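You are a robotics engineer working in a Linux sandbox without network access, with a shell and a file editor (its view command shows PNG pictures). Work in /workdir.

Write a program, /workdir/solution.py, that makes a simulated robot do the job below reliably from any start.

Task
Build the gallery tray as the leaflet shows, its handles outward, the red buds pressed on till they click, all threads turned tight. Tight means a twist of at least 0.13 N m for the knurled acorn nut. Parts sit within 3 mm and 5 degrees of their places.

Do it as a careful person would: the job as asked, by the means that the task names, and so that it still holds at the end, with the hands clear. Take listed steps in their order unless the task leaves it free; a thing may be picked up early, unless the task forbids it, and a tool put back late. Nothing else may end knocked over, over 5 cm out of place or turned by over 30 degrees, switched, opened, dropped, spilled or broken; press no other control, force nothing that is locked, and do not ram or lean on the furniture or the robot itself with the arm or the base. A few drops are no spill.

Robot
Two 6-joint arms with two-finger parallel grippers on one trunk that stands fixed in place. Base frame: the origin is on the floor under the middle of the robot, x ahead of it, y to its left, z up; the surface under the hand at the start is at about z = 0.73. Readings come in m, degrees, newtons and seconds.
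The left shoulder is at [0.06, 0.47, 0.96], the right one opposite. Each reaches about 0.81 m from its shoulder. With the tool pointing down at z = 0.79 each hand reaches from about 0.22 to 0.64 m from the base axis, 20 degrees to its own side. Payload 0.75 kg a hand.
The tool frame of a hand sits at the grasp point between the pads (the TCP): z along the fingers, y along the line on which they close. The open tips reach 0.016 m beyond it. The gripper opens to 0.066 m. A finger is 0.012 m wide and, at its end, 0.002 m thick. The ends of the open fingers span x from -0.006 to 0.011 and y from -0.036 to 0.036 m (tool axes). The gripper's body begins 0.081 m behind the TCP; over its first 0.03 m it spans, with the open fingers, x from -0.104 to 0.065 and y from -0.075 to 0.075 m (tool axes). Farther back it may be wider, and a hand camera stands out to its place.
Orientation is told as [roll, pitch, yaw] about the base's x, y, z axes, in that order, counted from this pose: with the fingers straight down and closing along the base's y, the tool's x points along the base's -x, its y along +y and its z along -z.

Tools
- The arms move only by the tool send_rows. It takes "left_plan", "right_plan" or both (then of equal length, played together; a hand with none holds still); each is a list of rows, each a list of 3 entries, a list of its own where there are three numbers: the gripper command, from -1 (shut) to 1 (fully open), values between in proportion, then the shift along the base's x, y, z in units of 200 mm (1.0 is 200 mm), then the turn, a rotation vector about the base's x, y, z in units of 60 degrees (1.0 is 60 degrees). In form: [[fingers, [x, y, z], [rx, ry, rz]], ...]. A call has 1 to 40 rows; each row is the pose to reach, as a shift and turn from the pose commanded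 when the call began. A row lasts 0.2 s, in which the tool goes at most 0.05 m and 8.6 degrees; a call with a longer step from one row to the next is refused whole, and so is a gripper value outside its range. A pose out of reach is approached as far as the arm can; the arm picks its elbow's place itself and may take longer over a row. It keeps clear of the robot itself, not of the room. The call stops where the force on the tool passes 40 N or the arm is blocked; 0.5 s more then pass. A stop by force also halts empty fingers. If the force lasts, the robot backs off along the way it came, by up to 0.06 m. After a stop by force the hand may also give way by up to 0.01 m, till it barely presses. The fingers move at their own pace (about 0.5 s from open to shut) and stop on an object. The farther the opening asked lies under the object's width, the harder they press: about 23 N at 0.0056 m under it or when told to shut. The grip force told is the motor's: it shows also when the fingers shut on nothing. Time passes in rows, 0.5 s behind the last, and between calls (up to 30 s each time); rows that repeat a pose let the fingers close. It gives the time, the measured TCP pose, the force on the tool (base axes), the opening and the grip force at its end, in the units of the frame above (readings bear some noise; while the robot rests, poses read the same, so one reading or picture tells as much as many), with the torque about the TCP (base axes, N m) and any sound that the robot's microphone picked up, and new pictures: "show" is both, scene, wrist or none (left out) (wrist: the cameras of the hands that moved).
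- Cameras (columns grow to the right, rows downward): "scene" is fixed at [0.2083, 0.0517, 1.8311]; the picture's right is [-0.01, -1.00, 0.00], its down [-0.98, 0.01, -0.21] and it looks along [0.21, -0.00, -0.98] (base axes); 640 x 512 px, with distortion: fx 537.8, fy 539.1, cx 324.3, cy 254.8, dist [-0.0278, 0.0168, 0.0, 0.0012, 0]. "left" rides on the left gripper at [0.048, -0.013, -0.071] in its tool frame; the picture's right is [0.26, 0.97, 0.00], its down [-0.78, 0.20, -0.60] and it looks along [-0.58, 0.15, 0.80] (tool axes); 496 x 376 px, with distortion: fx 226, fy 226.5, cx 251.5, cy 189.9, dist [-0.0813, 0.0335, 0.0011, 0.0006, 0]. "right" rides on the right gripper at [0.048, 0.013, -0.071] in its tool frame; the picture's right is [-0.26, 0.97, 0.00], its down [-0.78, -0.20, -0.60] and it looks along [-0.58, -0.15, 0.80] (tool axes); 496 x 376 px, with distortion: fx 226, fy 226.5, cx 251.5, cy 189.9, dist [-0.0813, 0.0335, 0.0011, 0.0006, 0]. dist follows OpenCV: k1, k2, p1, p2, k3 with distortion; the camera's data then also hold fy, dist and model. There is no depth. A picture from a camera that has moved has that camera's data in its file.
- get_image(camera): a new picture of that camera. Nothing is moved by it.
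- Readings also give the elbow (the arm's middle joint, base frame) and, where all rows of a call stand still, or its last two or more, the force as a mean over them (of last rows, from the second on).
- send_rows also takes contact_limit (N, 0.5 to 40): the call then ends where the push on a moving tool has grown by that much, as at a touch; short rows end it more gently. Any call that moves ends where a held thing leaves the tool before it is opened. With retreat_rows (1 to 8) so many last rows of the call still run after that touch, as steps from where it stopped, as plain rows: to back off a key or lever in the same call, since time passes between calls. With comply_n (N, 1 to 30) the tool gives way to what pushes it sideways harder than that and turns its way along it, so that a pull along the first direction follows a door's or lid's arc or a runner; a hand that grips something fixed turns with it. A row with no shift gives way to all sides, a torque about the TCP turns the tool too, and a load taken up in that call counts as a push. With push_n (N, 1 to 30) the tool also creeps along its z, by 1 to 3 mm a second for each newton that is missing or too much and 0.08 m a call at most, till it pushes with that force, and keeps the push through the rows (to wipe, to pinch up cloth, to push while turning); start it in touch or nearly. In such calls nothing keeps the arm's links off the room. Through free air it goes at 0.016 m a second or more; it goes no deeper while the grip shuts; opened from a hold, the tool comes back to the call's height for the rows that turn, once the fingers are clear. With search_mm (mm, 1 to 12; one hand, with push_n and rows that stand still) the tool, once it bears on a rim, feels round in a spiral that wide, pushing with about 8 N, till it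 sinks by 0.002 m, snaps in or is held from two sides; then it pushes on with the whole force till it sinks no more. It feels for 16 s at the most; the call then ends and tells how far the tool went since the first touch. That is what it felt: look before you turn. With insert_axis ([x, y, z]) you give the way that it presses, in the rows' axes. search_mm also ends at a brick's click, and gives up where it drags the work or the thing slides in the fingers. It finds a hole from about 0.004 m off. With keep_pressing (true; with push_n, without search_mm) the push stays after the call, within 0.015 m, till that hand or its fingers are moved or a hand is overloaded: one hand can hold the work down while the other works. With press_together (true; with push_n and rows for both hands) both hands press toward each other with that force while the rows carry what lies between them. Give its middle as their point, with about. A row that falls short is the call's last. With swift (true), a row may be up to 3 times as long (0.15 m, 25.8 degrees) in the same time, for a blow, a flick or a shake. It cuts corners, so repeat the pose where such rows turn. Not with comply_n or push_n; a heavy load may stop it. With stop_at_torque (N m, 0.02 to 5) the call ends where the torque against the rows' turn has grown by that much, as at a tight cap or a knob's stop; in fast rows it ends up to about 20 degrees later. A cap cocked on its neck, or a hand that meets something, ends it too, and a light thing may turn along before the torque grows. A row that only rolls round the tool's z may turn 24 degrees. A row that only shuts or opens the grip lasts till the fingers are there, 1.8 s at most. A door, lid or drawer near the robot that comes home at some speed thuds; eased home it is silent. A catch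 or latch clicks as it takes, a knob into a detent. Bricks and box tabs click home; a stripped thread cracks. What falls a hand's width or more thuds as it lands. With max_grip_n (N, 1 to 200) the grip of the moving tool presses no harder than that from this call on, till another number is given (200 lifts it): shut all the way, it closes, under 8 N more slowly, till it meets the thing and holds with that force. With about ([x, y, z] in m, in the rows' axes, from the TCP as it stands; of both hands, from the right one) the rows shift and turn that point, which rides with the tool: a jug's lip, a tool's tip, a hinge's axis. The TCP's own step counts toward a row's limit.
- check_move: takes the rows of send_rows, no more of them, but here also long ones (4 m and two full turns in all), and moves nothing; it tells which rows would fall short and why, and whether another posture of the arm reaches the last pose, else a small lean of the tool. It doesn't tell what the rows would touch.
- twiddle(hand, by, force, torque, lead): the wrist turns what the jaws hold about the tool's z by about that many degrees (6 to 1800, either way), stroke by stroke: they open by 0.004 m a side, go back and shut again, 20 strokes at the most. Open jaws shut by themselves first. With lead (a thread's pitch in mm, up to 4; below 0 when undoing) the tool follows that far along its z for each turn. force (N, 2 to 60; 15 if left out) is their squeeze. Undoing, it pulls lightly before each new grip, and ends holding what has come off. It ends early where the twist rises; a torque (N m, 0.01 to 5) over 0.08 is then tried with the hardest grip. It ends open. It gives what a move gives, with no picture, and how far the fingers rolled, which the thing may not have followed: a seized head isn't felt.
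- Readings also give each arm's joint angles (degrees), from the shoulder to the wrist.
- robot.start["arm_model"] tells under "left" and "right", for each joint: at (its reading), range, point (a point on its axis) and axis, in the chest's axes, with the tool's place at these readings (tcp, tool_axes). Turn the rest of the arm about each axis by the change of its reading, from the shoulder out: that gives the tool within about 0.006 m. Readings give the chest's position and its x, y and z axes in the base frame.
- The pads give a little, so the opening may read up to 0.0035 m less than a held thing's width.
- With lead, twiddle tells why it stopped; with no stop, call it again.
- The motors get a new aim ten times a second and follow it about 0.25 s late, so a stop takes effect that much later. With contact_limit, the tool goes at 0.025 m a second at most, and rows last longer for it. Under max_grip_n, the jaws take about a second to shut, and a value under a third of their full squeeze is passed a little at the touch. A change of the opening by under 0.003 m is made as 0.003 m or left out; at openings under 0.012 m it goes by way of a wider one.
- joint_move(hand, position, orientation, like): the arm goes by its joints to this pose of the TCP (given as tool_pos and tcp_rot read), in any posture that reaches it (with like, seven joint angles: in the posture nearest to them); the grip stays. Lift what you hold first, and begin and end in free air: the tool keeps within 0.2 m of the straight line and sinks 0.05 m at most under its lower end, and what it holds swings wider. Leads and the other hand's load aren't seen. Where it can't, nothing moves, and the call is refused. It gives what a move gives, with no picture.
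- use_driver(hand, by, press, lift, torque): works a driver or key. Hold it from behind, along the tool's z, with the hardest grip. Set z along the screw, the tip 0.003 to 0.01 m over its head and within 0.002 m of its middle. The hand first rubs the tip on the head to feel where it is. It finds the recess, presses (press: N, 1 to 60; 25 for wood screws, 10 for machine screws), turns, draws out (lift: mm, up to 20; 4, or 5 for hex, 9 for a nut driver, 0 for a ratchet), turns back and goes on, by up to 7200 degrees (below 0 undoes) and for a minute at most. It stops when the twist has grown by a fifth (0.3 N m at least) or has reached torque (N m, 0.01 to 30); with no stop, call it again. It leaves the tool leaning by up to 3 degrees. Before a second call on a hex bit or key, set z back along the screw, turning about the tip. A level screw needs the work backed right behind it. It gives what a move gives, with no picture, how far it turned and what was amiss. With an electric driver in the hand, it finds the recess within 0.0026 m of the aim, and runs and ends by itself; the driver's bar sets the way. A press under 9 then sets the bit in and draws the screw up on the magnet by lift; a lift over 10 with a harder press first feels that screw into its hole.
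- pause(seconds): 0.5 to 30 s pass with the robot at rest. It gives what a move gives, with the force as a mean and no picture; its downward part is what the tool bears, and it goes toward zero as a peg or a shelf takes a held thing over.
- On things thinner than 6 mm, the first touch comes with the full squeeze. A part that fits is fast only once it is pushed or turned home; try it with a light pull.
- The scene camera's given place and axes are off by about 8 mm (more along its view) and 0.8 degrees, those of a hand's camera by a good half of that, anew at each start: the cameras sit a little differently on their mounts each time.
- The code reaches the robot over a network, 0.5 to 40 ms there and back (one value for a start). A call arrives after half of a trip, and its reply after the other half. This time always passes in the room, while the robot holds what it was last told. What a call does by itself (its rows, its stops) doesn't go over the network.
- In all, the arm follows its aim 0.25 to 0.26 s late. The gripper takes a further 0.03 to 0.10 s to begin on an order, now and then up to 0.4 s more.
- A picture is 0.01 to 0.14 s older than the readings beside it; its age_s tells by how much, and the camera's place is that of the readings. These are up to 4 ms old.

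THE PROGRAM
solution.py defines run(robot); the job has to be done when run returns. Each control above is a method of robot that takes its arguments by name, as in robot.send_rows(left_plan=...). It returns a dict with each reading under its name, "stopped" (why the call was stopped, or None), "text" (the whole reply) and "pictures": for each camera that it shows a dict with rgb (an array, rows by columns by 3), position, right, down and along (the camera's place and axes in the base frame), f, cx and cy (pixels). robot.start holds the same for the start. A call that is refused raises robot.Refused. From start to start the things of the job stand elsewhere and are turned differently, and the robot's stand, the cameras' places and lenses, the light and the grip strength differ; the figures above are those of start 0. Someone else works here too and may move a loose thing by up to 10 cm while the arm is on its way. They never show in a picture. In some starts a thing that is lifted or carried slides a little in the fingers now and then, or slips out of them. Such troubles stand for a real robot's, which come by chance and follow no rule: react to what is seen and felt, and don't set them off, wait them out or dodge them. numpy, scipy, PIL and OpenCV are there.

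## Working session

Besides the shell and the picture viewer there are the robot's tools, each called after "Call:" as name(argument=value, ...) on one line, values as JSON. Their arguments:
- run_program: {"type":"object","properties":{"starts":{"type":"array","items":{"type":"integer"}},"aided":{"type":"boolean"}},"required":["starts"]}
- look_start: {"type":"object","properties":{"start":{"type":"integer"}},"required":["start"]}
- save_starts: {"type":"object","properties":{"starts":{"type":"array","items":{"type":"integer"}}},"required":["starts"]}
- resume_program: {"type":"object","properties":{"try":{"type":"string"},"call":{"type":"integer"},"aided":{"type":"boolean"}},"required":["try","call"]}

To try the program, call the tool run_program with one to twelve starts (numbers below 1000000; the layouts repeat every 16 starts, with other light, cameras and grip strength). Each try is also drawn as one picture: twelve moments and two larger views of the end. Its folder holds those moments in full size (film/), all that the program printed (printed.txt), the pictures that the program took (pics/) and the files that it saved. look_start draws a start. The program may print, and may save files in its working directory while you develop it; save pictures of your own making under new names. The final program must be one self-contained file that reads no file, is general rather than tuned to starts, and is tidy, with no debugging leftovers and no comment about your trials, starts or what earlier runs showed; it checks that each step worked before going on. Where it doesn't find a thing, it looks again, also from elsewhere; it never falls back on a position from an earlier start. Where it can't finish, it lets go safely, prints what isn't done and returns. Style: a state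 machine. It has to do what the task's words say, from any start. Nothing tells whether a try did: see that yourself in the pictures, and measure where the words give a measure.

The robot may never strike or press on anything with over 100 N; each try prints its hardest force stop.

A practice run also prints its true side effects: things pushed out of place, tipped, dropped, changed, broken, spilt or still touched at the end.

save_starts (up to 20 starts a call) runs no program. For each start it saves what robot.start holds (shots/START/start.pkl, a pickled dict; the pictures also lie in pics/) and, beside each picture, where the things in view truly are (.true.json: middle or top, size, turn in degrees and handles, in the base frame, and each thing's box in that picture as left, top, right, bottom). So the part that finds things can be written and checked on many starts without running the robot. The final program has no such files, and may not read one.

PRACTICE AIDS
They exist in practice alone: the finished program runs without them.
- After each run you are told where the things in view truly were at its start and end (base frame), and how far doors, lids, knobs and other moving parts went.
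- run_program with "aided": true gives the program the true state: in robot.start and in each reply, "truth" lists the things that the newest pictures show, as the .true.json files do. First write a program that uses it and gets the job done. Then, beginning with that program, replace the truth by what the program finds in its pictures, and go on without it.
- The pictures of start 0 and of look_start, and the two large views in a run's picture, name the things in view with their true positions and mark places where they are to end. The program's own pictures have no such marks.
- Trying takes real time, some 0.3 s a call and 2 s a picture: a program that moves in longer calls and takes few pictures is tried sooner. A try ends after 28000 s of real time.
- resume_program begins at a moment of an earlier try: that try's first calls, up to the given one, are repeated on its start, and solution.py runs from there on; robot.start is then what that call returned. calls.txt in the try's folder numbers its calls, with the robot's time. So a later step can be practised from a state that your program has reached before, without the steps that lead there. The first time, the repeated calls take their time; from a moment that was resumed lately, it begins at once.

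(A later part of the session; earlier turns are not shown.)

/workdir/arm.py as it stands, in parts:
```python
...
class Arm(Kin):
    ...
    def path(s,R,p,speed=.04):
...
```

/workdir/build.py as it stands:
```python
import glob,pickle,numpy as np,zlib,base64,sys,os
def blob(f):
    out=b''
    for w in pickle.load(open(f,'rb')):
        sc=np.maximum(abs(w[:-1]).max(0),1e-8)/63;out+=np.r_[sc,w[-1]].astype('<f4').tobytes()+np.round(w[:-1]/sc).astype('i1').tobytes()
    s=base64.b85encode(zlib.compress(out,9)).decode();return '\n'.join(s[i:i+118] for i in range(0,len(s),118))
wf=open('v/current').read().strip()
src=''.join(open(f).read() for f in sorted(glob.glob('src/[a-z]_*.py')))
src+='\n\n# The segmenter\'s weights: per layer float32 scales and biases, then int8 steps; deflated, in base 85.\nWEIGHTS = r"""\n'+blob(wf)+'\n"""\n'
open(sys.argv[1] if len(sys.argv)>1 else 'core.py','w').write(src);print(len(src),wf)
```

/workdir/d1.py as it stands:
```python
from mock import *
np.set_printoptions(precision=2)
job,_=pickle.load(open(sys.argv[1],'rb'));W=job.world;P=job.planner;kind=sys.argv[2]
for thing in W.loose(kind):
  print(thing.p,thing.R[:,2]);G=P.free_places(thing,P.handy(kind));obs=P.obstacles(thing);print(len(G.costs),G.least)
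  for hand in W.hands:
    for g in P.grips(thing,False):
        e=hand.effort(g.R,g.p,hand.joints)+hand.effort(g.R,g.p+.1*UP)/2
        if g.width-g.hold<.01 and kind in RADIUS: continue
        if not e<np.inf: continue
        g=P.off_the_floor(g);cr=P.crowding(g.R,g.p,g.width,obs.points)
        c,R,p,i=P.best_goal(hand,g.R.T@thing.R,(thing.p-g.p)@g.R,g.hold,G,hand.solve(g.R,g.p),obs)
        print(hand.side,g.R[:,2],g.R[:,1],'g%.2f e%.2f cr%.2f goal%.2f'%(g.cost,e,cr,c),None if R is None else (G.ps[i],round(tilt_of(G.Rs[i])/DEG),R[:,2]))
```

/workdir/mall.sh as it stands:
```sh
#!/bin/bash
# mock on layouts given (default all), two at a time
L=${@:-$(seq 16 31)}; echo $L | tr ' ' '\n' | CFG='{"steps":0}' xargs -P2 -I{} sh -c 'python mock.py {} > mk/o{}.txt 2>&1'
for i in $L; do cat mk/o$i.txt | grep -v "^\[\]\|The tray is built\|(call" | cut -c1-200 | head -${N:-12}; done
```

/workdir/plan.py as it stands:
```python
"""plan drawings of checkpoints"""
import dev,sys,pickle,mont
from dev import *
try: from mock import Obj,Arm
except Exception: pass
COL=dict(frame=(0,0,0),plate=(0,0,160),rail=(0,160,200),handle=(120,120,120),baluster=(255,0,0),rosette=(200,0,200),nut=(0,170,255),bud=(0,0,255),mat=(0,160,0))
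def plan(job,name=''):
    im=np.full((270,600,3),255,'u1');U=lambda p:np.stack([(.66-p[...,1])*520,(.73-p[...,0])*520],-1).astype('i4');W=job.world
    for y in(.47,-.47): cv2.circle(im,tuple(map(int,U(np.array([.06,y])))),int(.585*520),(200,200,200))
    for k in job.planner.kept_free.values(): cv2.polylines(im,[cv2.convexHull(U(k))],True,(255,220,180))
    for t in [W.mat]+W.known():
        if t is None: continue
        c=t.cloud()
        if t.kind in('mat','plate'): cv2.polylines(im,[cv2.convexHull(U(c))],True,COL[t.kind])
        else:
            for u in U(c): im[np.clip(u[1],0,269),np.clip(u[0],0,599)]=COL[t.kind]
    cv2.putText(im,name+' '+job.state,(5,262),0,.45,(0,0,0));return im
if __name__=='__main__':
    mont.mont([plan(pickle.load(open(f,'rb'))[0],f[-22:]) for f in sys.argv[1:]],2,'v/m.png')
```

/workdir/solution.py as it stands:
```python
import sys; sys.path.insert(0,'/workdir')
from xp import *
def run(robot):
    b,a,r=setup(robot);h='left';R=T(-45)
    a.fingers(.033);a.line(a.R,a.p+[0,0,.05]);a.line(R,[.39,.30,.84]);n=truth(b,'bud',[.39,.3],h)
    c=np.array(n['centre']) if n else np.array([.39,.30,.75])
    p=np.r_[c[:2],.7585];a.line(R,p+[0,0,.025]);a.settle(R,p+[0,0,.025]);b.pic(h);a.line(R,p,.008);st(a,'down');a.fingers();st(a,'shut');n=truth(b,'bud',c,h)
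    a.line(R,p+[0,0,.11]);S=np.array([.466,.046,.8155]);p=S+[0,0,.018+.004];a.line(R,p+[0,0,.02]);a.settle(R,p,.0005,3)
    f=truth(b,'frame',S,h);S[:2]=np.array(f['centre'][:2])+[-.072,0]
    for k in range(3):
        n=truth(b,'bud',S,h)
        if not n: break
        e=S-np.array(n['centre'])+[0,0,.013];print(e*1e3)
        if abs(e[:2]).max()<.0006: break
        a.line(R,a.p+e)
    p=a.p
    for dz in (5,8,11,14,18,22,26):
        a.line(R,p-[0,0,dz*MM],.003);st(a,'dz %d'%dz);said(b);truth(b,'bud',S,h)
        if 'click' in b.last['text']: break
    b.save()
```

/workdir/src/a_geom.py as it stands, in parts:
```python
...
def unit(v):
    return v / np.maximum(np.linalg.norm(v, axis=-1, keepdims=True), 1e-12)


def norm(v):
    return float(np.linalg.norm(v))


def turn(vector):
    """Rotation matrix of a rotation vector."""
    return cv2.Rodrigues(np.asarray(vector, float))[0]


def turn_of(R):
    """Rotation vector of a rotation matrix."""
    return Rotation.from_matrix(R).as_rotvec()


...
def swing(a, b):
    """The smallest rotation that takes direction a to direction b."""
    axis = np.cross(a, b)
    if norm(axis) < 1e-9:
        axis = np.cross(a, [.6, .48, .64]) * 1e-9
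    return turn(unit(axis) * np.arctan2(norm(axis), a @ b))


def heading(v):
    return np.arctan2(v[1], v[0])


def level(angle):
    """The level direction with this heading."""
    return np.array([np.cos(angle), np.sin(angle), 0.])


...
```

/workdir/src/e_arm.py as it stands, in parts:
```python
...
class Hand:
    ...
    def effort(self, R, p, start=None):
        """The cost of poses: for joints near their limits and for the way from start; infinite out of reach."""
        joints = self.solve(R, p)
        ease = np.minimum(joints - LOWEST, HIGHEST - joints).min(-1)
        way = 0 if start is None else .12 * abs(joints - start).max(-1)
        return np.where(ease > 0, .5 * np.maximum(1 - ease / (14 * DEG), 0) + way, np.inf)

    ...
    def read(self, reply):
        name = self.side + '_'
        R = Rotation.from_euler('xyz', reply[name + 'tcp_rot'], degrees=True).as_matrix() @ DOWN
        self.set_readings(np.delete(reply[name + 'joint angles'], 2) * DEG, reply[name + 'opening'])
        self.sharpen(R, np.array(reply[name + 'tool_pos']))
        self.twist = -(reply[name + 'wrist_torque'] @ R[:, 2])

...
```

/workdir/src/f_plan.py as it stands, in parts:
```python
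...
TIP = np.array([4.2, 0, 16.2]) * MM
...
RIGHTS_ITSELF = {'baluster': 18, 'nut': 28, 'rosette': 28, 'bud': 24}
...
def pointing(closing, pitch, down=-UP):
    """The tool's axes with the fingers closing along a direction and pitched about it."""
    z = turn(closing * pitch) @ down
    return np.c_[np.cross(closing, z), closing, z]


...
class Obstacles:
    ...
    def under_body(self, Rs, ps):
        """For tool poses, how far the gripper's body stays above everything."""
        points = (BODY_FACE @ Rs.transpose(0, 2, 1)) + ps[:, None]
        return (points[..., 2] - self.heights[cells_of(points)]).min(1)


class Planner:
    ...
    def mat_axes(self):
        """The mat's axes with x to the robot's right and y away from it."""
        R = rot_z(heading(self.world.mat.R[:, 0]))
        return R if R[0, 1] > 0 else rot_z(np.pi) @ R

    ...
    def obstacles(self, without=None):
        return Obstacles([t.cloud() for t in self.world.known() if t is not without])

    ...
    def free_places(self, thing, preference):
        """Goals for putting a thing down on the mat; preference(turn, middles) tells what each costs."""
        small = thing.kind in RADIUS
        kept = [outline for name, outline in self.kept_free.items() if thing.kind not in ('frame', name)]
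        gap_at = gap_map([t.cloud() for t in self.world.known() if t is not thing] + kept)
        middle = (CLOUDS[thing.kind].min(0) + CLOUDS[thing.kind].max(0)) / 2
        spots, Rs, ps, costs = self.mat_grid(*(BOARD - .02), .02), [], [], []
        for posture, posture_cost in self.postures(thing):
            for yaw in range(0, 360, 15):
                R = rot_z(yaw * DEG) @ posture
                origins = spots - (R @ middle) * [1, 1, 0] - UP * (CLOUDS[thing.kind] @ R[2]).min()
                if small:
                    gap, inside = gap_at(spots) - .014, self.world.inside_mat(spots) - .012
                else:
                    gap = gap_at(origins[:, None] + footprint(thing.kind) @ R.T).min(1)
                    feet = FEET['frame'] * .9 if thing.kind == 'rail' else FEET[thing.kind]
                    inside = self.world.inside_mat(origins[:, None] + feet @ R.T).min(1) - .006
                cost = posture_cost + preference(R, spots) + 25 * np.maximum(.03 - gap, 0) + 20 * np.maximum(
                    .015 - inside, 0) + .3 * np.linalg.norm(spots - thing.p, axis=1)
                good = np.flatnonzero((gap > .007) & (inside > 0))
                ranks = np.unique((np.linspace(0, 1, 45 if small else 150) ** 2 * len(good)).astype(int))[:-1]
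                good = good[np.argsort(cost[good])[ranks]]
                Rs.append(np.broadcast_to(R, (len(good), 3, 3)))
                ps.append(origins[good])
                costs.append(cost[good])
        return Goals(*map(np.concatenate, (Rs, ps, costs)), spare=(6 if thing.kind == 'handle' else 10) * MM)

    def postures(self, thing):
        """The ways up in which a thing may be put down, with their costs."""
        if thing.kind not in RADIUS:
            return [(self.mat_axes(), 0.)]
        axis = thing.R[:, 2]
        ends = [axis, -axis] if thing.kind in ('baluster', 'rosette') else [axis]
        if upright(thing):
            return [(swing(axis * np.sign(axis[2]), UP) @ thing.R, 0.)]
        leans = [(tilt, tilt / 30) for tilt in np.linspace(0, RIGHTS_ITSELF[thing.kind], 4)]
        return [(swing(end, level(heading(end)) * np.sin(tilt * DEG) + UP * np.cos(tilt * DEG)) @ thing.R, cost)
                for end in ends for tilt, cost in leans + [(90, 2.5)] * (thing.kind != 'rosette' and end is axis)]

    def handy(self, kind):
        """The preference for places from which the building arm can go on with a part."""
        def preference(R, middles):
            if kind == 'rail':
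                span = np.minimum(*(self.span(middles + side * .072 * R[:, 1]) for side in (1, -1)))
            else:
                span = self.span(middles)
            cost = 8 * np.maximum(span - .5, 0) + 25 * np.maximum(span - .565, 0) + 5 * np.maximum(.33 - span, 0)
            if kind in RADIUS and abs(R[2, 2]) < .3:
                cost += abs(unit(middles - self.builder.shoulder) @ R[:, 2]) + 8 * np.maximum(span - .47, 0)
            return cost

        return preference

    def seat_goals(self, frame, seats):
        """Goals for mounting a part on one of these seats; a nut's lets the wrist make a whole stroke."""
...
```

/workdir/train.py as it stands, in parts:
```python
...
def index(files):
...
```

```bash
cd /workdir && python d1.py mk/18/ck/0855.pkl bud | cut -c1-170 | awk 'NR<3||/ 0\.(5|6|7)[0-9] +-?0\.[0-9]+ +-0\.(6|7|8)|-0\.(67|74|81)\]/' | head -30; python plan.py mk/18/ck/0855.pkl mk/25/ck/0825.pkl mk/27/ck/0823.pkl mk/23/ck/0911.pkl
```

```text
[0.36 0.14 0.75] [ 0.71  0.7  -0.01]
5040 0.0036542950242945006
left [ 0.53  0.52 -0.67] [-0.7   0.71  0.  ] g0.36 e0.47 cr0.29 goalinf None
left [ 0.48  0.47 -0.74] [-0.7   0.71  0.  ] g0.28 e0.47 cr0.09 goal2.54 (array([0.34, 0.16, 0.75]), 90, array([ 0.48,  0.48, -0.74]))
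left [ 0.42  0.41 -0.81] [-0.7   0.71  0.  ] g0.20 e0.46 cr0.00 goal2.52 (array([0.36, 0.14, 0.75]), 90, array([ 0.42,  0.42, -0.8 ]))
left [-0.29 -0.29 -0.91] [-0.7   0.71  0.  ] g0.09 e0.31 crinf goal0.97 (array([0.35, 0.14, 0.74]), 24, array([ 0.48,  0.48, -0.74]))
left [-0.42 -0.41 -0.81] [-0.7   0.71  0.  ] g0.21 e0.29 crinf goal0.48 (array([0.35, 0.15, 0.74]), 8, array([ 0.52,  0.51, -0.69]))
left [-0.48 -0.47 -0.74] [-0.7   0.71  0.  ] g0.29 e0.28 crinf goal0.46 (array([0.35, 0.15, 0.74]), 8, array([ 0.46,  0.46, -0.76]))
left [-0.53 -0.52 -0.67] [-0.7   0.71  0.  ] g0.37 e0.27 crinf goal0.20 (array([0.35, 0.15, 0.74]), 0, array([ 0.48,  0.48, -0.74]))
left [-0.53 -0.52 -0.67] [ 0.7  -0.71 -0.  ] g0.36 e0.10 crinf goal0.45 (array([0.37, 0.13, 0.74]), 8, array([ 0.4 ,  0.4 , -0.82]))
left [-0.48 -0.47 -0.74] [ 0.7  -0.71 -0.  ] g0.28 e0.09 crinf goal0.50 (array([0.35, 0.15, 0.74]), 8, array([ 0.46,  0.46, -0.76]))
left [-0.42 -0.41 -0.81] [ 0.7  -0.71 -0.  ] g0.20 e0.09 crinf goal0.72 (array([0.35, 0.15, 0.74]), 16, array([ 0.44,  0.44, -0.78]))
left [ 0.42  0.41 -0.81] [ 0.7  -0.71 -0.  ] g0.21 e0.08 cr0.03 goal2.54 (array([0.34, 0.16, 0.75]), 90, array([ 0.42,  0.42, -0.8 ]))
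left [ 0.48  0.47 -0.74] [ 0.7  -0.71 -0.  ] g0.29 e0.09 crinf goalinf None
left [ 0.53  0.52 -0.67] [ 0.7  -0.71 -0.  ] g0.37 e0.10 crinf goalinf None
right [ 0.53  0.52 -0.67] [-0.7   0.71  0.  ] g0.36 e0.46 cr0.29 goalinf None
right [ 0.48  0.47 -0.74] [-0.7   0.71  0.  ] g0.28 e0.51 cr0.09 goal2.84 (array([0.34, 0.14, 0.75]), 90, array([ 0.48,  0.48, -0.74]))
right [ 0.42  0.41 -0.81] [-0.7   0.71  0.  ] g0.20 e0.68 cr0.00 goal2.90 (array([0.34, 0.1 , 0.75]), 90, array([ 0.52,  0.29, -0.8 ]))
right [ 0.42  0.41 -0.81] [ 0.7  -0.71 -0.  ] g0.21 e0.77 cr0.03 goal2.88 (array([0.34, 0.14, 0.75]), 90, array([ 0.42,  0.42, -0.8 ]))
right [ 0.48  0.47 -0.74] [ 0.7  -0.71 -0.  ] g0.29 e0.64 crinf goalinf None
right [ 0.53  0.52 -0.67] [ 0.7  -0.71 -0.  ] g0.37 e0.56 crinf goalinf NoneTraceback (most recent call last):
  File "/workdir/plan.py", line 19, in <module>
    mont.mont([plan(pickle.load(open(f,'rb'))[0],f[-22:]) for f in sys.argv[1:]],2,'v/m.png')
                                ~~~~^^^^^^^^
FileNotFoundError: [Errno 2] No such file or directory: 'mk/23/ck/0911.pkl'
```

```bash
cd /workdir && python - <<'E'
s=open('src/f_plan.py').read()
a=s.index("    def postures(self");b=s.index("    def handy(self")
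s=s[:a]+'''    def postures(self, thing):
        """The ways up in which a thing may be put down, with their costs; a small part may lean toward the hand."""
        if thing.kind not in RADIUS:
            return [(self.mat_axes(), 0.)]
        axis, approach = thing.R[:, 2], thing.parent.R[:, 2] if thing.parent else -UP
        postures = []
        for end in (axis, -axis) if thing.kind in ('baluster', 'rosette') else (axis,):
            righting = swing(end, UP)
            relief = turn_of(swing(righting @ approach, -UP))
            tilts = [tilt for tilt in np.linspace(0, RIGHTS_ITSELF[thing.kind], 4) if tilt * DEG <= norm(relief) < 2.8]
            postures += [(turn(unit(relief) * tilt * DEG) @ righting @ thing.R, tilt / 30) for tilt in tilts]
        if thing.kind != 'rosette' and abs(axis @ approach) < .9:
            lying = swing(axis, level(heading(axis if abs(axis[2]) < .7 else -approach * axis[2])))
            postures.append((lying @ thing.R, 2.5))
        return postures

    def righting_effort(self, axis, spots, obstacles):
        """The cost of taking a part that lies at these spots from beyond its tip, so as to stand it up."""
        costs = []
        for side in (1, -1):
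            R = pointing(side * unit(np.cross(UP, axis)), side * 40 * DEG)
            ps = spots + 9 * MM * UP - R @ TIP * .7
            room = obstacles.under_body(np.broadcast_to(R, (len(ps), 3, 3)), ps)
            costs.append(self.builder.effort(R, ps) + 150 * np.maximum(6 * MM - room, 0))
        return np.minimum(np.min(costs, 0), 3)

'''+s[b:]
s=s.replace('''            cost = 8 * np.maximum(span - .5, 0) + 25 * np.maximum(span - .565, 0) + 5 * np.maximum(.33 - span, 0)
            if kind in RADIUS and abs(R[2, 2]) < .3:
                cost += abs(unit(middles - self.builder.shoulder) @ R[:, 2]) + 8 * np.maximum(span - .47, 0)
            return cost
''','''            return 8 * np.maximum(span - .5, 0) + 25 * np.maximum(span - .565, 0) + 5 * np.maximum(.33 - span, 0)
''')
s=s.replace('''                good = np.flatnonzero((gap > .007) & (inside > 0))
''','''                if small and abs(R[2, 2]) < .3:
                    cost += self.righting_effort(R[:, 2], spots, obstacles)
                good = np.flatnonzero((gap > .007) & (inside > 0))
''')
s=s.replace("        small = thing.kind in RADIUS\n        kept","        small, obstacles = thing.kind in RADIUS, self.obstacles(thing)\n        kept")
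open('src/f_plan.py','w').write(s)
E
python build.py; ./mall.sh 18 22 23 25 27 19
```

```text
418403 v/w1.pkl
# 18
state done calls 700 sim 1103s real 63s cpu 63s setbacks 0
# 22
  MOCK 253 hands close 0.19225672782865297
state done calls 707 sim 1121s real 70s cpu 69s setbacks 0
# 23
Setback in step "make_room": there is no place for the handle.
  MOCK 279 hands close 0.1993832470675291
  MOCK 626 hand in floor -0.0028832935207502297
state done calls 740 sim 1219s real 70s cpu 69s setbacks 1
# 25
  MOCK 52 left hits plate -1.1
  MOCK 229 hands close 0.19290617133497545
state done calls 650 sim 1039s real 61s cpu 60s setbacks 0
# 27
  MOCK 75 left hits plate -1.5
  MOCK 233 hands close 0.19421348310749048
state done calls 669 sim 1064s real 62s cpu 61s setbacks 0
# 19
  MOCK 37 hand in floor -0.0021302787202511775
  MOCK 116 left hits plate -1.5
  MOCK 263 hands close 0.19139610141522104
state done calls 720 sim 1178s real 62s cpu 61s setbacks 0
```

```bash
cd /workdir && cat > stub.py <<'E'
import sys; sys.path.insert(0,'/workdir')
from dev import run
E
cp stub.py solution.py; echo '{"setbacks":4,"until":["rail"]}' > cfg.json
```

```text
(no output)
```

Call:
run_program(starts=[32,33,34,36,44,35], aided=true)

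```text
start 32: the program ran to its end; ended at 0 s after 1 calls; force stops 0; side effects: none; picture: runs/023_start32/film.png
truly, at the start (base frame, m): cast foot frame middle [0.54, 0.045, 0.779], turned -90.0 degrees; chased oblong plate middle [0.54, 0.338, 0.747], turned -90.0 degrees; baluster middle [0.403, 0.175, 0.755], turned -90.0 degrees; baluster middle [0.349, 0.185, 0.755], turned 39.0 degrees; baluster middle [0.427, 0.282, 0.755], turned -90.0 degrees; baluster middle [0.285, 0.18, 0.738], turned 89.0 degrees; baluster middle [0.335, 0.08, 0.755], turned -31.0 degrees; baluster middle [0.349, 0.455, 0.755], turned 113.0 degrees; gallery rail middle [0.54, -0.252, 0.751], turned -90.0 degrees; scroll handle middle [0.372, -0.306, 0.756], turned -90.0 degrees; scroll handle middle [0.372, 0.396, 0.756], turned 90.0 degrees; rosette middle [0.391, -0.095, 0.744], turned -135.0 degrees; rosette middle [0.329, 0.135, 0.744], turned -148.0 degrees; knurled acorn nut middle [0.314, -0.144, 0.749], turned 62.0 degrees; knurled acorn nut middle [0.377, -0.253, 0.749], turned -16.0 degrees; knurled acorn nut middle [0.288, -0.021, 0.739], turned -105.0 degrees
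truly, at the end (base frame, m): cast foot frame middle [0.54, 0.045, 0.779], turned -90.0 degrees; chased oblong plate middle [0.54, 0.338, 0.747], turned -90.0 degrees; baluster middle [0.403, 0.175, 0.755], turned -90.0 degrees; baluster middle [0.349, 0.185, 0.755], turned 39.0 degrees; baluster middle [0.427, 0.282, 0.755], turned -90.0 degrees; baluster middle [0.285, 0.18, 0.738], turned 89.0 degrees; baluster middle [0.335, 0.08, 0.755], turned -31.0 degrees; baluster middle [0.349, 0.455, 0.755], turned 113.0 degrees; gallery rail middle [0.54, -0.252, 0.751], turned -90.0 degrees; scroll handle middle [0.372, -0.306, 0.756], turned -90.0 degrees; scroll handle middle [0.372, 0.396, 0.756], turned 90.0 degrees; rosette middle [0.391, -0.095, 0.744], turned -135.0 degrees; rosette middle [0.329, 0.135, 0.744], turned -148.0 degrees; knurled acorn nut middle [0.314, -0.144, 0.749], turned 62.0 degrees; knurled acorn nut middle [0.377, -0.253, 0.749], turned -16.0 degrees; knurled acorn nut middle [0.288, -0.021, 0.739], turned -105.0 degrees
Traceback (most recent call last):
  File "/workdir/dev.py", line 93, in run
    try: job.run()
         ~~~~~~~^^
  File "/workdir/core.py", line 1939, in run
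    self.step()
    ~~~~~~~~~^^
  File "/workdir/dev.py", line 90, in mystep
    checkpoint(self);PX.log('=====',self.state);S.append(f'{self.state[:4]}@{PX.n}');step(self)
    ~~~~~~~~~~^^^^^^
  File "/workdir/dev.py", line 69, in checkpoint
    os.makedirs('ck',exist_ok=True);pickle.dump((job,getattr(PX.r,'dump',lambda:None)()),open(f'ck/{PX.n:04d}.pkl','wb'))
                                                     ~~~~~~~~~~~~~~~~~~~~~~~~~~~~~~~~^^
Refused: no such method

state survey calls 0 sim 0s real 0s cpu 0s setbacks 0

start 33: the program ran to its end; ended at 0 s after 1 calls; force stops 0; side effects: none; picture: runs/023_start33/film.png
truly, at the start (base frame, m): cast foot frame middle [0.54, 0.045, 0.779], turned -90.0 degrees; chased oblong plate middle [0.562, 0.33, 0.747], turned -88.0 degrees; baluster middle [0.403, 0.175, 0.755], turned -90.0 degrees; baluster middle [0.358, 0.268, 0.755], turned 39.0 degrees; baluster middle [0.375, 0.376, 0.755], turned 28.0 degrees; baluster middle [0.326, 0.023, 0.755], turned 138.0 degrees; baluster middle [0.312, -0.062, 0.755], turned 3.0 degrees; baluster middle [0.296, 0.297, 0.745], turned -90.0 degrees; gallery rail middle [0.54, -0.252, 0.751], turned -90.0 degrees; scroll handle middle [0.372, -0.306, 0.756], turned -90.0 degrees; scroll handle middle [0.398, 0.486, 0.756], turned 20.0 degrees; rosette middle [0.366, -0.08, 0.744], turned -59.0 degrees; rosette middle [0.319, 0.078, 0.744], turned -180.0 degrees; knurled acorn nut middle [0.335, -0.021, 0.749], turned -178.0 degrees; knurled acorn nut middle [0.419, -0.236, 0.749], turned -102.0 degrees; knurled acorn nut middle [0.396, -0.144, 0.749], turned -3.0 degrees
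truly, at the end (base frame, m): cast foot frame middle [0.54, 0.045, 0.779], turned -90.0 degrees; chased oblong plate middle [0.562, 0.33, 0.747], turned -88.0 degrees; baluster middle [0.403, 0.175, 0.755], turned -90.0 degrees; baluster middle [0.358, 0.268, 0.755], turned 39.0 degrees; baluster middle [0.375, 0.376, 0.755], turned 28.0 degrees; baluster middle [0.326, 0.023, 0.755], turned 138.0 degrees; baluster middle [0.312, -0.062, 0.755], turned 3.0 degrees; baluster middle [0.296, 0.297, 0.745], turned -90.0 degrees; gallery rail middle [0.54, -0.252, 0.751], turned -90.0 degrees; scroll handle middle [0.372, -0.306, 0.756], turned -90.0 degrees; scroll handle middle [0.398, 0.486, 0.756], turned 20.0 degrees; rosette middle [0.366, -0.08, 0.744], turned -59.0 degrees; rosette middle [0.319, 0.078, 0.744], turned -180.0 degrees; knurled acorn nut middle [0.335, -0.021, 0.749], turned -178.0 degrees; knurled acorn nut middle [0.419, -0.236, 0.749], turned -102.0 degrees; knurled acorn nut middle [0.396, -0.144, 0.749], turned -3.0 degrees
Traceback (most recent call last):
  File "/workdir/dev.py", line 93, in run
    try: job.run()
         ~~~~~~~^^
  File "/workdir/core.py", line 1939, in run
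    self.step()
    ~~~~~~~~~^^
  File "/workdir/dev.py", line 90, in mystep
    checkpoint(self);PX.log('=====',self.state);S.append(f'{self.state[:4]}@{PX.n}');step(self)
    ~~~~~~~~~~^^^^^^
  File "/workdir/dev.py", line 69, in checkpoint
    os.makedirs('ck',exist_ok=True);pickle.dump((job,getattr(PX.r,'dump',lambda:None)()),open(f'ck/{PX.n:04d}.pkl','wb'))
                                                     ~~~~~~~~~~~~~~~~~~~~~~~~~~~~~~~~^^
Refused: no such method

state survey calls 0 sim 0s real 0s cpu 0s setbacks 0

start 34: the program ran to its end; ended at 0 s after 1 calls; force stops 0; side effects: none; picture: runs/023_start34/film.png
truly, at the start (base frame, m): cast foot frame middle [0.565, 0.08, 0.774], turned -10.0 degrees; chased oblong plate middle [0.587, 0.439, 0.747], turned -73.0 degrees; baluster middle [0.37, 0.226, 0.755], turned -164.0 degrees; baluster middle [0.324, 0.13, 0.755], turned 64.0 degrees; baluster middle [0.339, 0.327, 0.755], turned 180.0 degrees; baluster middle [0.441, 0.248, 0.755], turned 119.0 degrees; baluster middle [0.326, 0.271, 0.755], turned -47.0 degrees; baluster middle [0.418, 0.37, 0.755], turned 51.0 degrees; gallery rail middle [0.54, -0.202, 0.751], turned -90.0 degrees; scroll handle middle [0.403, -0.304, 0.756], turned 5.0 degrees; scroll handle middle [0.347, 0.477, 0.756], turned -57.0 degrees; rosette middle [0.403, -0.04, 0.744], turned -90.0 degrees; rosette middle [0.295, 0.066, 0.734], turned 126.0 degrees; knurled acorn nut middle [0.403, -0.095, 0.752], turned -90.0 degrees; knurled acorn nut middle [0.4, -0.204, 0.749], turned 176.0 degrees; knurled acorn nut middle [0.345, -0.095, 0.752], turned -90.0 degrees
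truly, at the end (base frame, m): cast foot frame middle [0.565, 0.08, 0.774], turned -10.0 degrees; chased oblong plate middle [0.587, 0.439, 0.747], turned -73.0 degrees; baluster middle [0.37, 0.226, 0.755], turned -164.0 degrees; baluster middle [0.324, 0.13, 0.755], turned 64.0 degrees; baluster middle [0.339, 0.327, 0.755], turned 180.0 degrees; baluster middle [0.441, 0.248, 0.755], turned 119.0 degrees; baluster middle [0.326, 0.271, 0.755], turned -47.0 degrees; baluster middle [0.418, 0.37, 0.755], turned 51.0 degrees; gallery rail middle [0.54, -0.202, 0.751], turned -90.0 degrees; scroll handle middle [0.403, -0.304, 0.756], turned 5.0 degrees; scroll handle middle [0.347, 0.477, 0.756], turned -57.0 degrees; rosette middle [0.403, -0.04, 0.744], turned -90.0 degrees; rosette middle [0.295, 0.066, 0.734], turned 126.0 degrees; knurled acorn nut middle [0.403, -0.095, 0.752], turned -90.0 degrees; knurled acorn nut middle [0.4, -0.204, 0.749], turned 176.0 degrees; knurled acorn nut middle [0.345, -0.095, 0.752], turned -90.0 degrees
Traceback (most recent call last):
  File "/workdir/dev.py", line 93, in run
    try: job.run()
         ~~~~~~~^^
  File "/workdir/core.py", line 1939, in run
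    self.step()
    ~~~~~~~~~^^
  File "/workdir/dev.py", line 90, in mystep
    checkpoint(self);PX.log('=====',self.state);S.append(f'{self.state[:4]}@{PX.n}');step(self)
    ~~~~~~~~~~^^^^^^
  File "/workdir/dev.py", line 69, in checkpoint
    os.makedirs('ck',exist_ok=True);pickle.dump((job,getattr(PX.r,'dump',lambda:None)()),open(f'ck/{PX.n:04d}.pkl','wb'))
                                                     ~~~~~~~~~~~~~~~~~~~~~~~~~~~~~~~~^^
Refused: no such method

state survey calls 0 sim 0s real 0s cpu 0s setbacks 0

start 36: the program ran to its end; ended at 0 s after 1 calls; force stops 0; side effects: none; picture: runs/023_start36/film.png
truly, at the start (base frame, m): cast foot frame middle [0.54, 0.095, 0.779], turned -90.0 degrees; chased oblong plate middle [0.54, 0.388, 0.747], turned -90.0 degrees; baluster middle [0.403, 0.225, 0.755], turned -90.0 degrees; baluster middle [0.325, 0.241, 0.755], turned -26.0 degrees; baluster middle [0.352, 0.344, 0.755], turned 171.0 degrees; baluster middle [0.301, 0.059, 0.745], turned -31.0 degrees; baluster middle [0.298, 0.189, 0.745], turned 63.0 degrees; baluster middle [0.39, 0.381, 0.755], turned -179.0 degrees; gallery rail middle [0.54, -0.202, 0.751], turned -90.0 degrees; scroll handle middle [0.375, -0.297, 0.756], turned 179.0 degrees; scroll handle middle [0.341, 0.496, 0.756], turned -35.0 degrees; rosette middle [0.403, -0.04, 0.744], turned -90.0 degrees; rosette middle [0.305, -0.048, 0.741], turned 116.0 degrees; knurled acorn nut middle [0.33, 0.001, 0.749], turned 119.0 degrees; knurled acorn nut middle [0.381, -0.198, 0.749], turned 134.0 degrees; knurled acorn nut middle [0.289, -0.131, 0.739], turned -108.0 degrees
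truly, at the end (base frame, m): cast foot frame middle [0.54, 0.095, 0.779], turned -90.0 degrees; chased oblong plate middle [0.54, 0.388, 0.747], turned -90.0 degrees; baluster middle [0.403, 0.225, 0.755], turned -90.0 degrees; baluster middle [0.325, 0.241, 0.755], turned -26.0 degrees; baluster middle [0.352, 0.344, 0.755], turned 171.0 degrees; baluster middle [0.301, 0.059, 0.745], turned -31.0 degrees; baluster middle [0.298, 0.189, 0.745], turned 63.0 degrees; baluster middle [0.39, 0.381, 0.755], turned -179.0 degrees; gallery rail middle [0.54, -0.202, 0.751], turned -90.0 degrees; scroll handle middle [0.375, -0.297, 0.756], turned 179.0 degrees; scroll handle middle [0.341, 0.496, 0.756], turned -35.0 degrees; rosette middle [0.403, -0.04, 0.744], turned -90.0 degrees; rosette middle [0.305, -0.048, 0.741], turned 116.0 degrees; knurled acorn nut middle [0.33, 0.001, 0.749], turned 119.0 degrees; knurled acorn nut middle [0.381, -0.198, 0.749], turned 134.0 degrees; knurled acorn nut middle [0.289, -0.131, 0.739], turned -108.0 degrees
Traceback (most recent call last):
  File "/workdir/dev.py", line 93, in run
    try: job.run()
         ~~~~~~~^^
  File "/workdir/core.py", line 1939, in run
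    self.step()
    ~~~~~~~~~^^
  File "/workdir/dev.py", line 90, in mystep
    checkpoint(self);PX.log('=====',self.state);S.append(f'{self.state[:4]}@{PX.n}');step(self)
    ~~~~~~~~~~^^^^^^
  File "/workdir/dev.py", line 69, in checkpoint
    os.makedirs('ck',exist_ok=True);pickle.dump((job,getattr(PX.r,'dump',lambda:None)()),open(f'ck/{PX.n:04d}.pkl','wb'))
                                                     ~~~~~~~~~~~~~~~~~~~~~~~~~~~~~~~~^^
Refused: no such method

state survey calls 0 sim 0s real 0s cpu 0s setbacks 0

start 44: the program ran to its end; ended at 0 s after 1 calls; force stops 0; side effects: none; picture: runs/023_start44/film.png
truly, at the start (base frame, m): cast foot frame middle [0.54, 0.095, 0.779], turned -90.0 degrees; chased oblong plate middle [0.593, 0.451, 0.747], turned -6.0 degrees; baluster middle [0.403, 0.225, 0.755], turned -90.0 degrees; baluster middle [0.488, 0.309, 0.755], turned -38.0 degrees; baluster middle [0.349, 0.371, 0.755], turned 48.0 degrees; baluster middle [0.536, 0.29, 0.755], turned 144.0 degrees; baluster middle [0.296, 0.132, 0.745], turned 119.0 degrees; baluster middle [0.383, 0.334, 0.755], turned 94.0 degrees; gallery rail middle [0.54, -0.202, 0.751], turned -90.0 degrees; scroll handle middle [0.372, -0.256, 0.756], turned -90.0 degrees; scroll handle middle [0.324, 0.479, 0.756], turned 152.0 degrees; rosette middle [0.403, -0.04, 0.744], turned -90.0 degrees; rosette middle [0.291, 0.086, 0.734], turned 146.0 degrees; knurled acorn nut middle [0.332, 0.03, 0.749], turned -102.0 degrees; knurled acorn nut middle [0.389, -0.308, 0.749], turned -85.0 degrees; knurled acorn nut middle [0.341, -0.076, 0.749], turned 88.0 degrees
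truly, at the end (base frame, m): cast foot frame middle [0.54, 0.095, 0.779], turned -90.0 degrees; chased oblong plate middle [0.593, 0.451, 0.747], turned -6.0 degrees; baluster middle [0.403, 0.225, 0.755], turned -90.0 degrees; baluster middle [0.488, 0.309, 0.755], turned -38.0 degrees; baluster middle [0.349, 0.371, 0.755], turned 48.0 degrees; baluster middle [0.536, 0.29, 0.755], turned 144.0 degrees; baluster middle [0.296, 0.132, 0.745], turned 119.0 degrees; baluster middle [0.383, 0.334, 0.755], turned 94.0 degrees; gallery rail middle [0.54, -0.202, 0.751], turned -90.0 degrees; scroll handle middle [0.372, -0.256, 0.756], turned -90.0 degrees; scroll handle middle [0.324, 0.479, 0.756], turned 152.0 degrees; rosette middle [0.403, -0.04, 0.744], turned -90.0 degrees; rosette middle [0.291, 0.086, 0.734], turned 146.0 degrees; knurled acorn nut middle [0.332, 0.03, 0.749], turned -102.0 degrees; knurled acorn nut middle [0.389, -0.308, 0.749], turned -85.0 degrees; knurled acorn nut middle [0.341, -0.076, 0.749], turned 88.0 degrees
Traceback (most recent call last):
  File "/workdir/dev.py", line 93, in run
    try: job.run()
         ~~~~~~~^^
  File "/workdir/core.py", line 1939, in run
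    self.step()
    ~~~~~~~~~^^
  File "/workdir/dev.py", line 90, in mystep
    checkpoint(self);PX.log('=====',self.state);S.append(f'{self.state[:4]}@{PX.n}');step(self)
    ~~~~~~~~~~^^^^^^
  File "/workdir/dev.py", line 69, in checkpoint
    os.makedirs('ck',exist_ok=True);pickle.dump((job,getattr(PX.r,'dump',lambda:None)()),open(f'ck/{PX.n:04d}.pkl','wb'))
                                                     ~~~~~~~~~~~~~~~~~~~~~~~~~~~~~~~~^^
Refused: no such method

state survey calls 0 sim 0s real 0s cpu 0s setbacks 0

start 35: the program ran to its end; ended at 0 s after 1 calls; force stops 0; side effects: none; picture: runs/023_start35/film.png
truly, at the start (base frame, m): cast foot frame middle [0.562, 0.093, 0.774], turned 9.0 degrees; chased oblong plate middle [0.622, 0.373, 0.747], turned 91.0 degrees; baluster middle [0.403, 0.175, 0.755], turned -90.0 degrees; baluster middle [0.357, 0.233, 0.755], turned -169.0 degrees; baluster middle [0.411, 0.311, 0.755], turned 23.0 degrees; baluster middle [0.281, 0.076, 0.738], turned 88.0 degrees; baluster middle [0.339, 0.076, 0.755], turned 130.0 degrees; baluster middle [0.375, 0.273, 0.755], turned -177.0 degrees; gallery rail middle [0.54, -0.252, 0.751], turned -90.0 degrees; scroll handle middle [0.372, -0.306, 0.756], turned -90.0 degrees; scroll handle middle [0.324, 0.446, 0.756], turned -168.0 degrees; rosette middle [0.6, -0.061, 0.744], turned -74.0 degrees; rosette middle [0.298, 0.037, 0.734], turned 69.0 degrees; knurled acorn nut middle [0.433, -0.133, 0.749], turned -13.0 degrees; knurled acorn nut middle [0.363, -0.354, 0.749], turned 132.0 degrees; knurled acorn nut middle [0.298, -0.159, 0.739], turned -57.0 degrees
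truly, at the end (base frame, m): cast foot frame middle [0.562, 0.093, 0.774], turned 9.0 degrees; chased oblong plate middle [0.622, 0.373, 0.747], turned 91.0 degrees; baluster middle [0.403, 0.175, 0.755], turned -90.0 degrees; baluster middle [0.357, 0.233, 0.755], turned -169.0 degrees; baluster middle [0.411, 0.311, 0.755], turned 23.0 degrees; baluster middle [0.281, 0.076, 0.738], turned 88.0 degrees; baluster middle [0.339, 0.076, 0.755], turned 130.0 degrees; baluster middle [0.375, 0.273, 0.755], turned -177.0 degrees; gallery rail middle [0.54, -0.252, 0.751], turned -90.0 degrees; scroll handle middle [0.372, -0.306, 0.756], turned -90.0 degrees; scroll handle middle [0.324, 0.446, 0.756], turned -168.0 degrees; rosette middle [0.6, -0.061, 0.744], turned -74.0 degrees; rosette middle [0.298, 0.037, 0.734], turned 69.0 degrees; knurled acorn nut middle [0.433, -0.133, 0.749], turned -13.0 degrees; knurled acorn nut middle [0.363, -0.354, 0.749], turned 132.0 degrees; knurled acorn nut middle [0.298, -0.159, 0.739], turned -57.0 degrees
Traceback (most recent call last):
  File "/workdir/dev.py", line 93, in run
    try: job.run()
         ~~~~~~~^^
  File "/workdir/core.py", line 1939, in run
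    self.step()
    ~~~~~~~~~^^
  File "/workdir/dev.py", line 90, in mystep
    checkpoint(self);PX.log('=====',self.state);S.append(f'{self.state[:4]}@{PX.n}');step(self)
    ~~~~~~~~~~^^^^^^
  File "/workdir/dev.py", line 69, in checkpoint
    os.makedirs('ck',exist_ok=True);pickle.dump((job,getattr(PX.r,'dump',lambda:None)()),open(f'ck/{PX.n:04d}.pkl','wb'))
                                                     ~~~~~~~~~~~~~~~~~~~~~~~~~~~~~~~~^^
Refused: no such method

state survey calls 0 sim 0s real 0s cpu 0s setbacks 0
```

```bash
cd /workdir && sed -i "s/getattr(PX.r,'dump',lambda:None)()/PX.r.dump() if type(PX.r).__name__=='Mock' else None/" dev.py && rm -rf runs/023_* && echo '{"setbacks":2,"until":["draw"]}' > cfg.json
```

```text
(no output)
```

Call:
run_program(starts=[32], aided=true)

```text
start 32: the program ran to its end; ended at 156 s after 105 calls; force stops 0; side effects: none; picture: runs/024_start32/film.png
truly, at the start (base frame, m): cast foot frame middle [0.54, 0.045, 0.779], turned -90.0 degrees; chased oblong plate middle [0.54, 0.338, 0.747], turned -90.0 degrees; baluster middle [0.403, 0.175, 0.755], turned -90.0 degrees; baluster middle [0.349, 0.185, 0.755], turned 39.0 degrees; baluster middle [0.427, 0.282, 0.755], turned -90.0 degrees; baluster middle [0.285, 0.18, 0.738], turned 89.0 degrees; baluster middle [0.335, 0.08, 0.755], turned -31.0 degrees; baluster middle [0.349, 0.455, 0.755], turned 113.0 degrees; gallery rail middle [0.54, -0.252, 0.751], turned -90.0 degrees; scroll handle middle [0.372, -0.306, 0.756], turned -90.0 degrees; scroll handle middle [0.372, 0.396, 0.756], turned 90.0 degrees; rosette middle [0.391, -0.095, 0.744], turned -135.0 degrees; rosette middle [0.329, 0.135, 0.744], turned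 -148.0 degrees; knurled acorn nut middle [0.314, -0.144, 0.749], turned 62.0 degrees; knurled acorn nut middle [0.377, -0.253, 0.749], turned -16.0 degrees; knurled acorn nut middle [0.288, -0.021, 0.739], turned -105.0 degrees
truly, at the end (base frame, m): cast foot frame middle [0.54, 0.045, 0.779], turned -90.0 degrees; chased oblong plate middle [0.54, 0.044, 0.769], turned -90.0 degrees; baluster middle [0.403, 0.175, 0.755], turned -90.0 degrees; baluster middle [0.349, 0.185, 0.755], turned 39.0 degrees; baluster middle [0.371, 0.402, 0.755], turned -95.0 degrees; baluster middle [0.285, 0.18, 0.738], turned 89.0 degrees; baluster middle [0.335, 0.08, 0.755], turned -31.0 degrees; baluster middle [0.349, 0.455, 0.755], turned 113.0 degrees; gallery rail middle [0.54, -0.252, 0.751], turned -90.0 degrees; scroll handle middle [0.372, -0.306, 0.756], turned -90.0 degrees; scroll handle middle [0.349, 0.3, 0.756], turned 165.0 degrees; rosette middle [0.391, -0.095, 0.744], turned -135.0 degrees; rosette middle [0.329, 0.135, 0.744], turned -148.0 degrees; knurled acorn nut middle [0.314, -0.144, 0.749], turned 62.0 degrees; knurled acorn nut middle [0.377, -0.253, 0.749], turned -16.0 degrees; knurled acorn nut middle [0.288, -0.021, 0.739], turned -105.0 degrees
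Setback in step "plate": stopped in row 7 (left hand): the held thing left the tool; the commanded pose is now the measured one.
  (call 62)
Setback in step "plate": the frame is not where it was.
  (call 101)
HALT setbacks
surv@0 make@26 make@41 make@53 plat@53 plat@64
state plate calls 105 sim 156s real 312s cpu 15s setbacks 2
```

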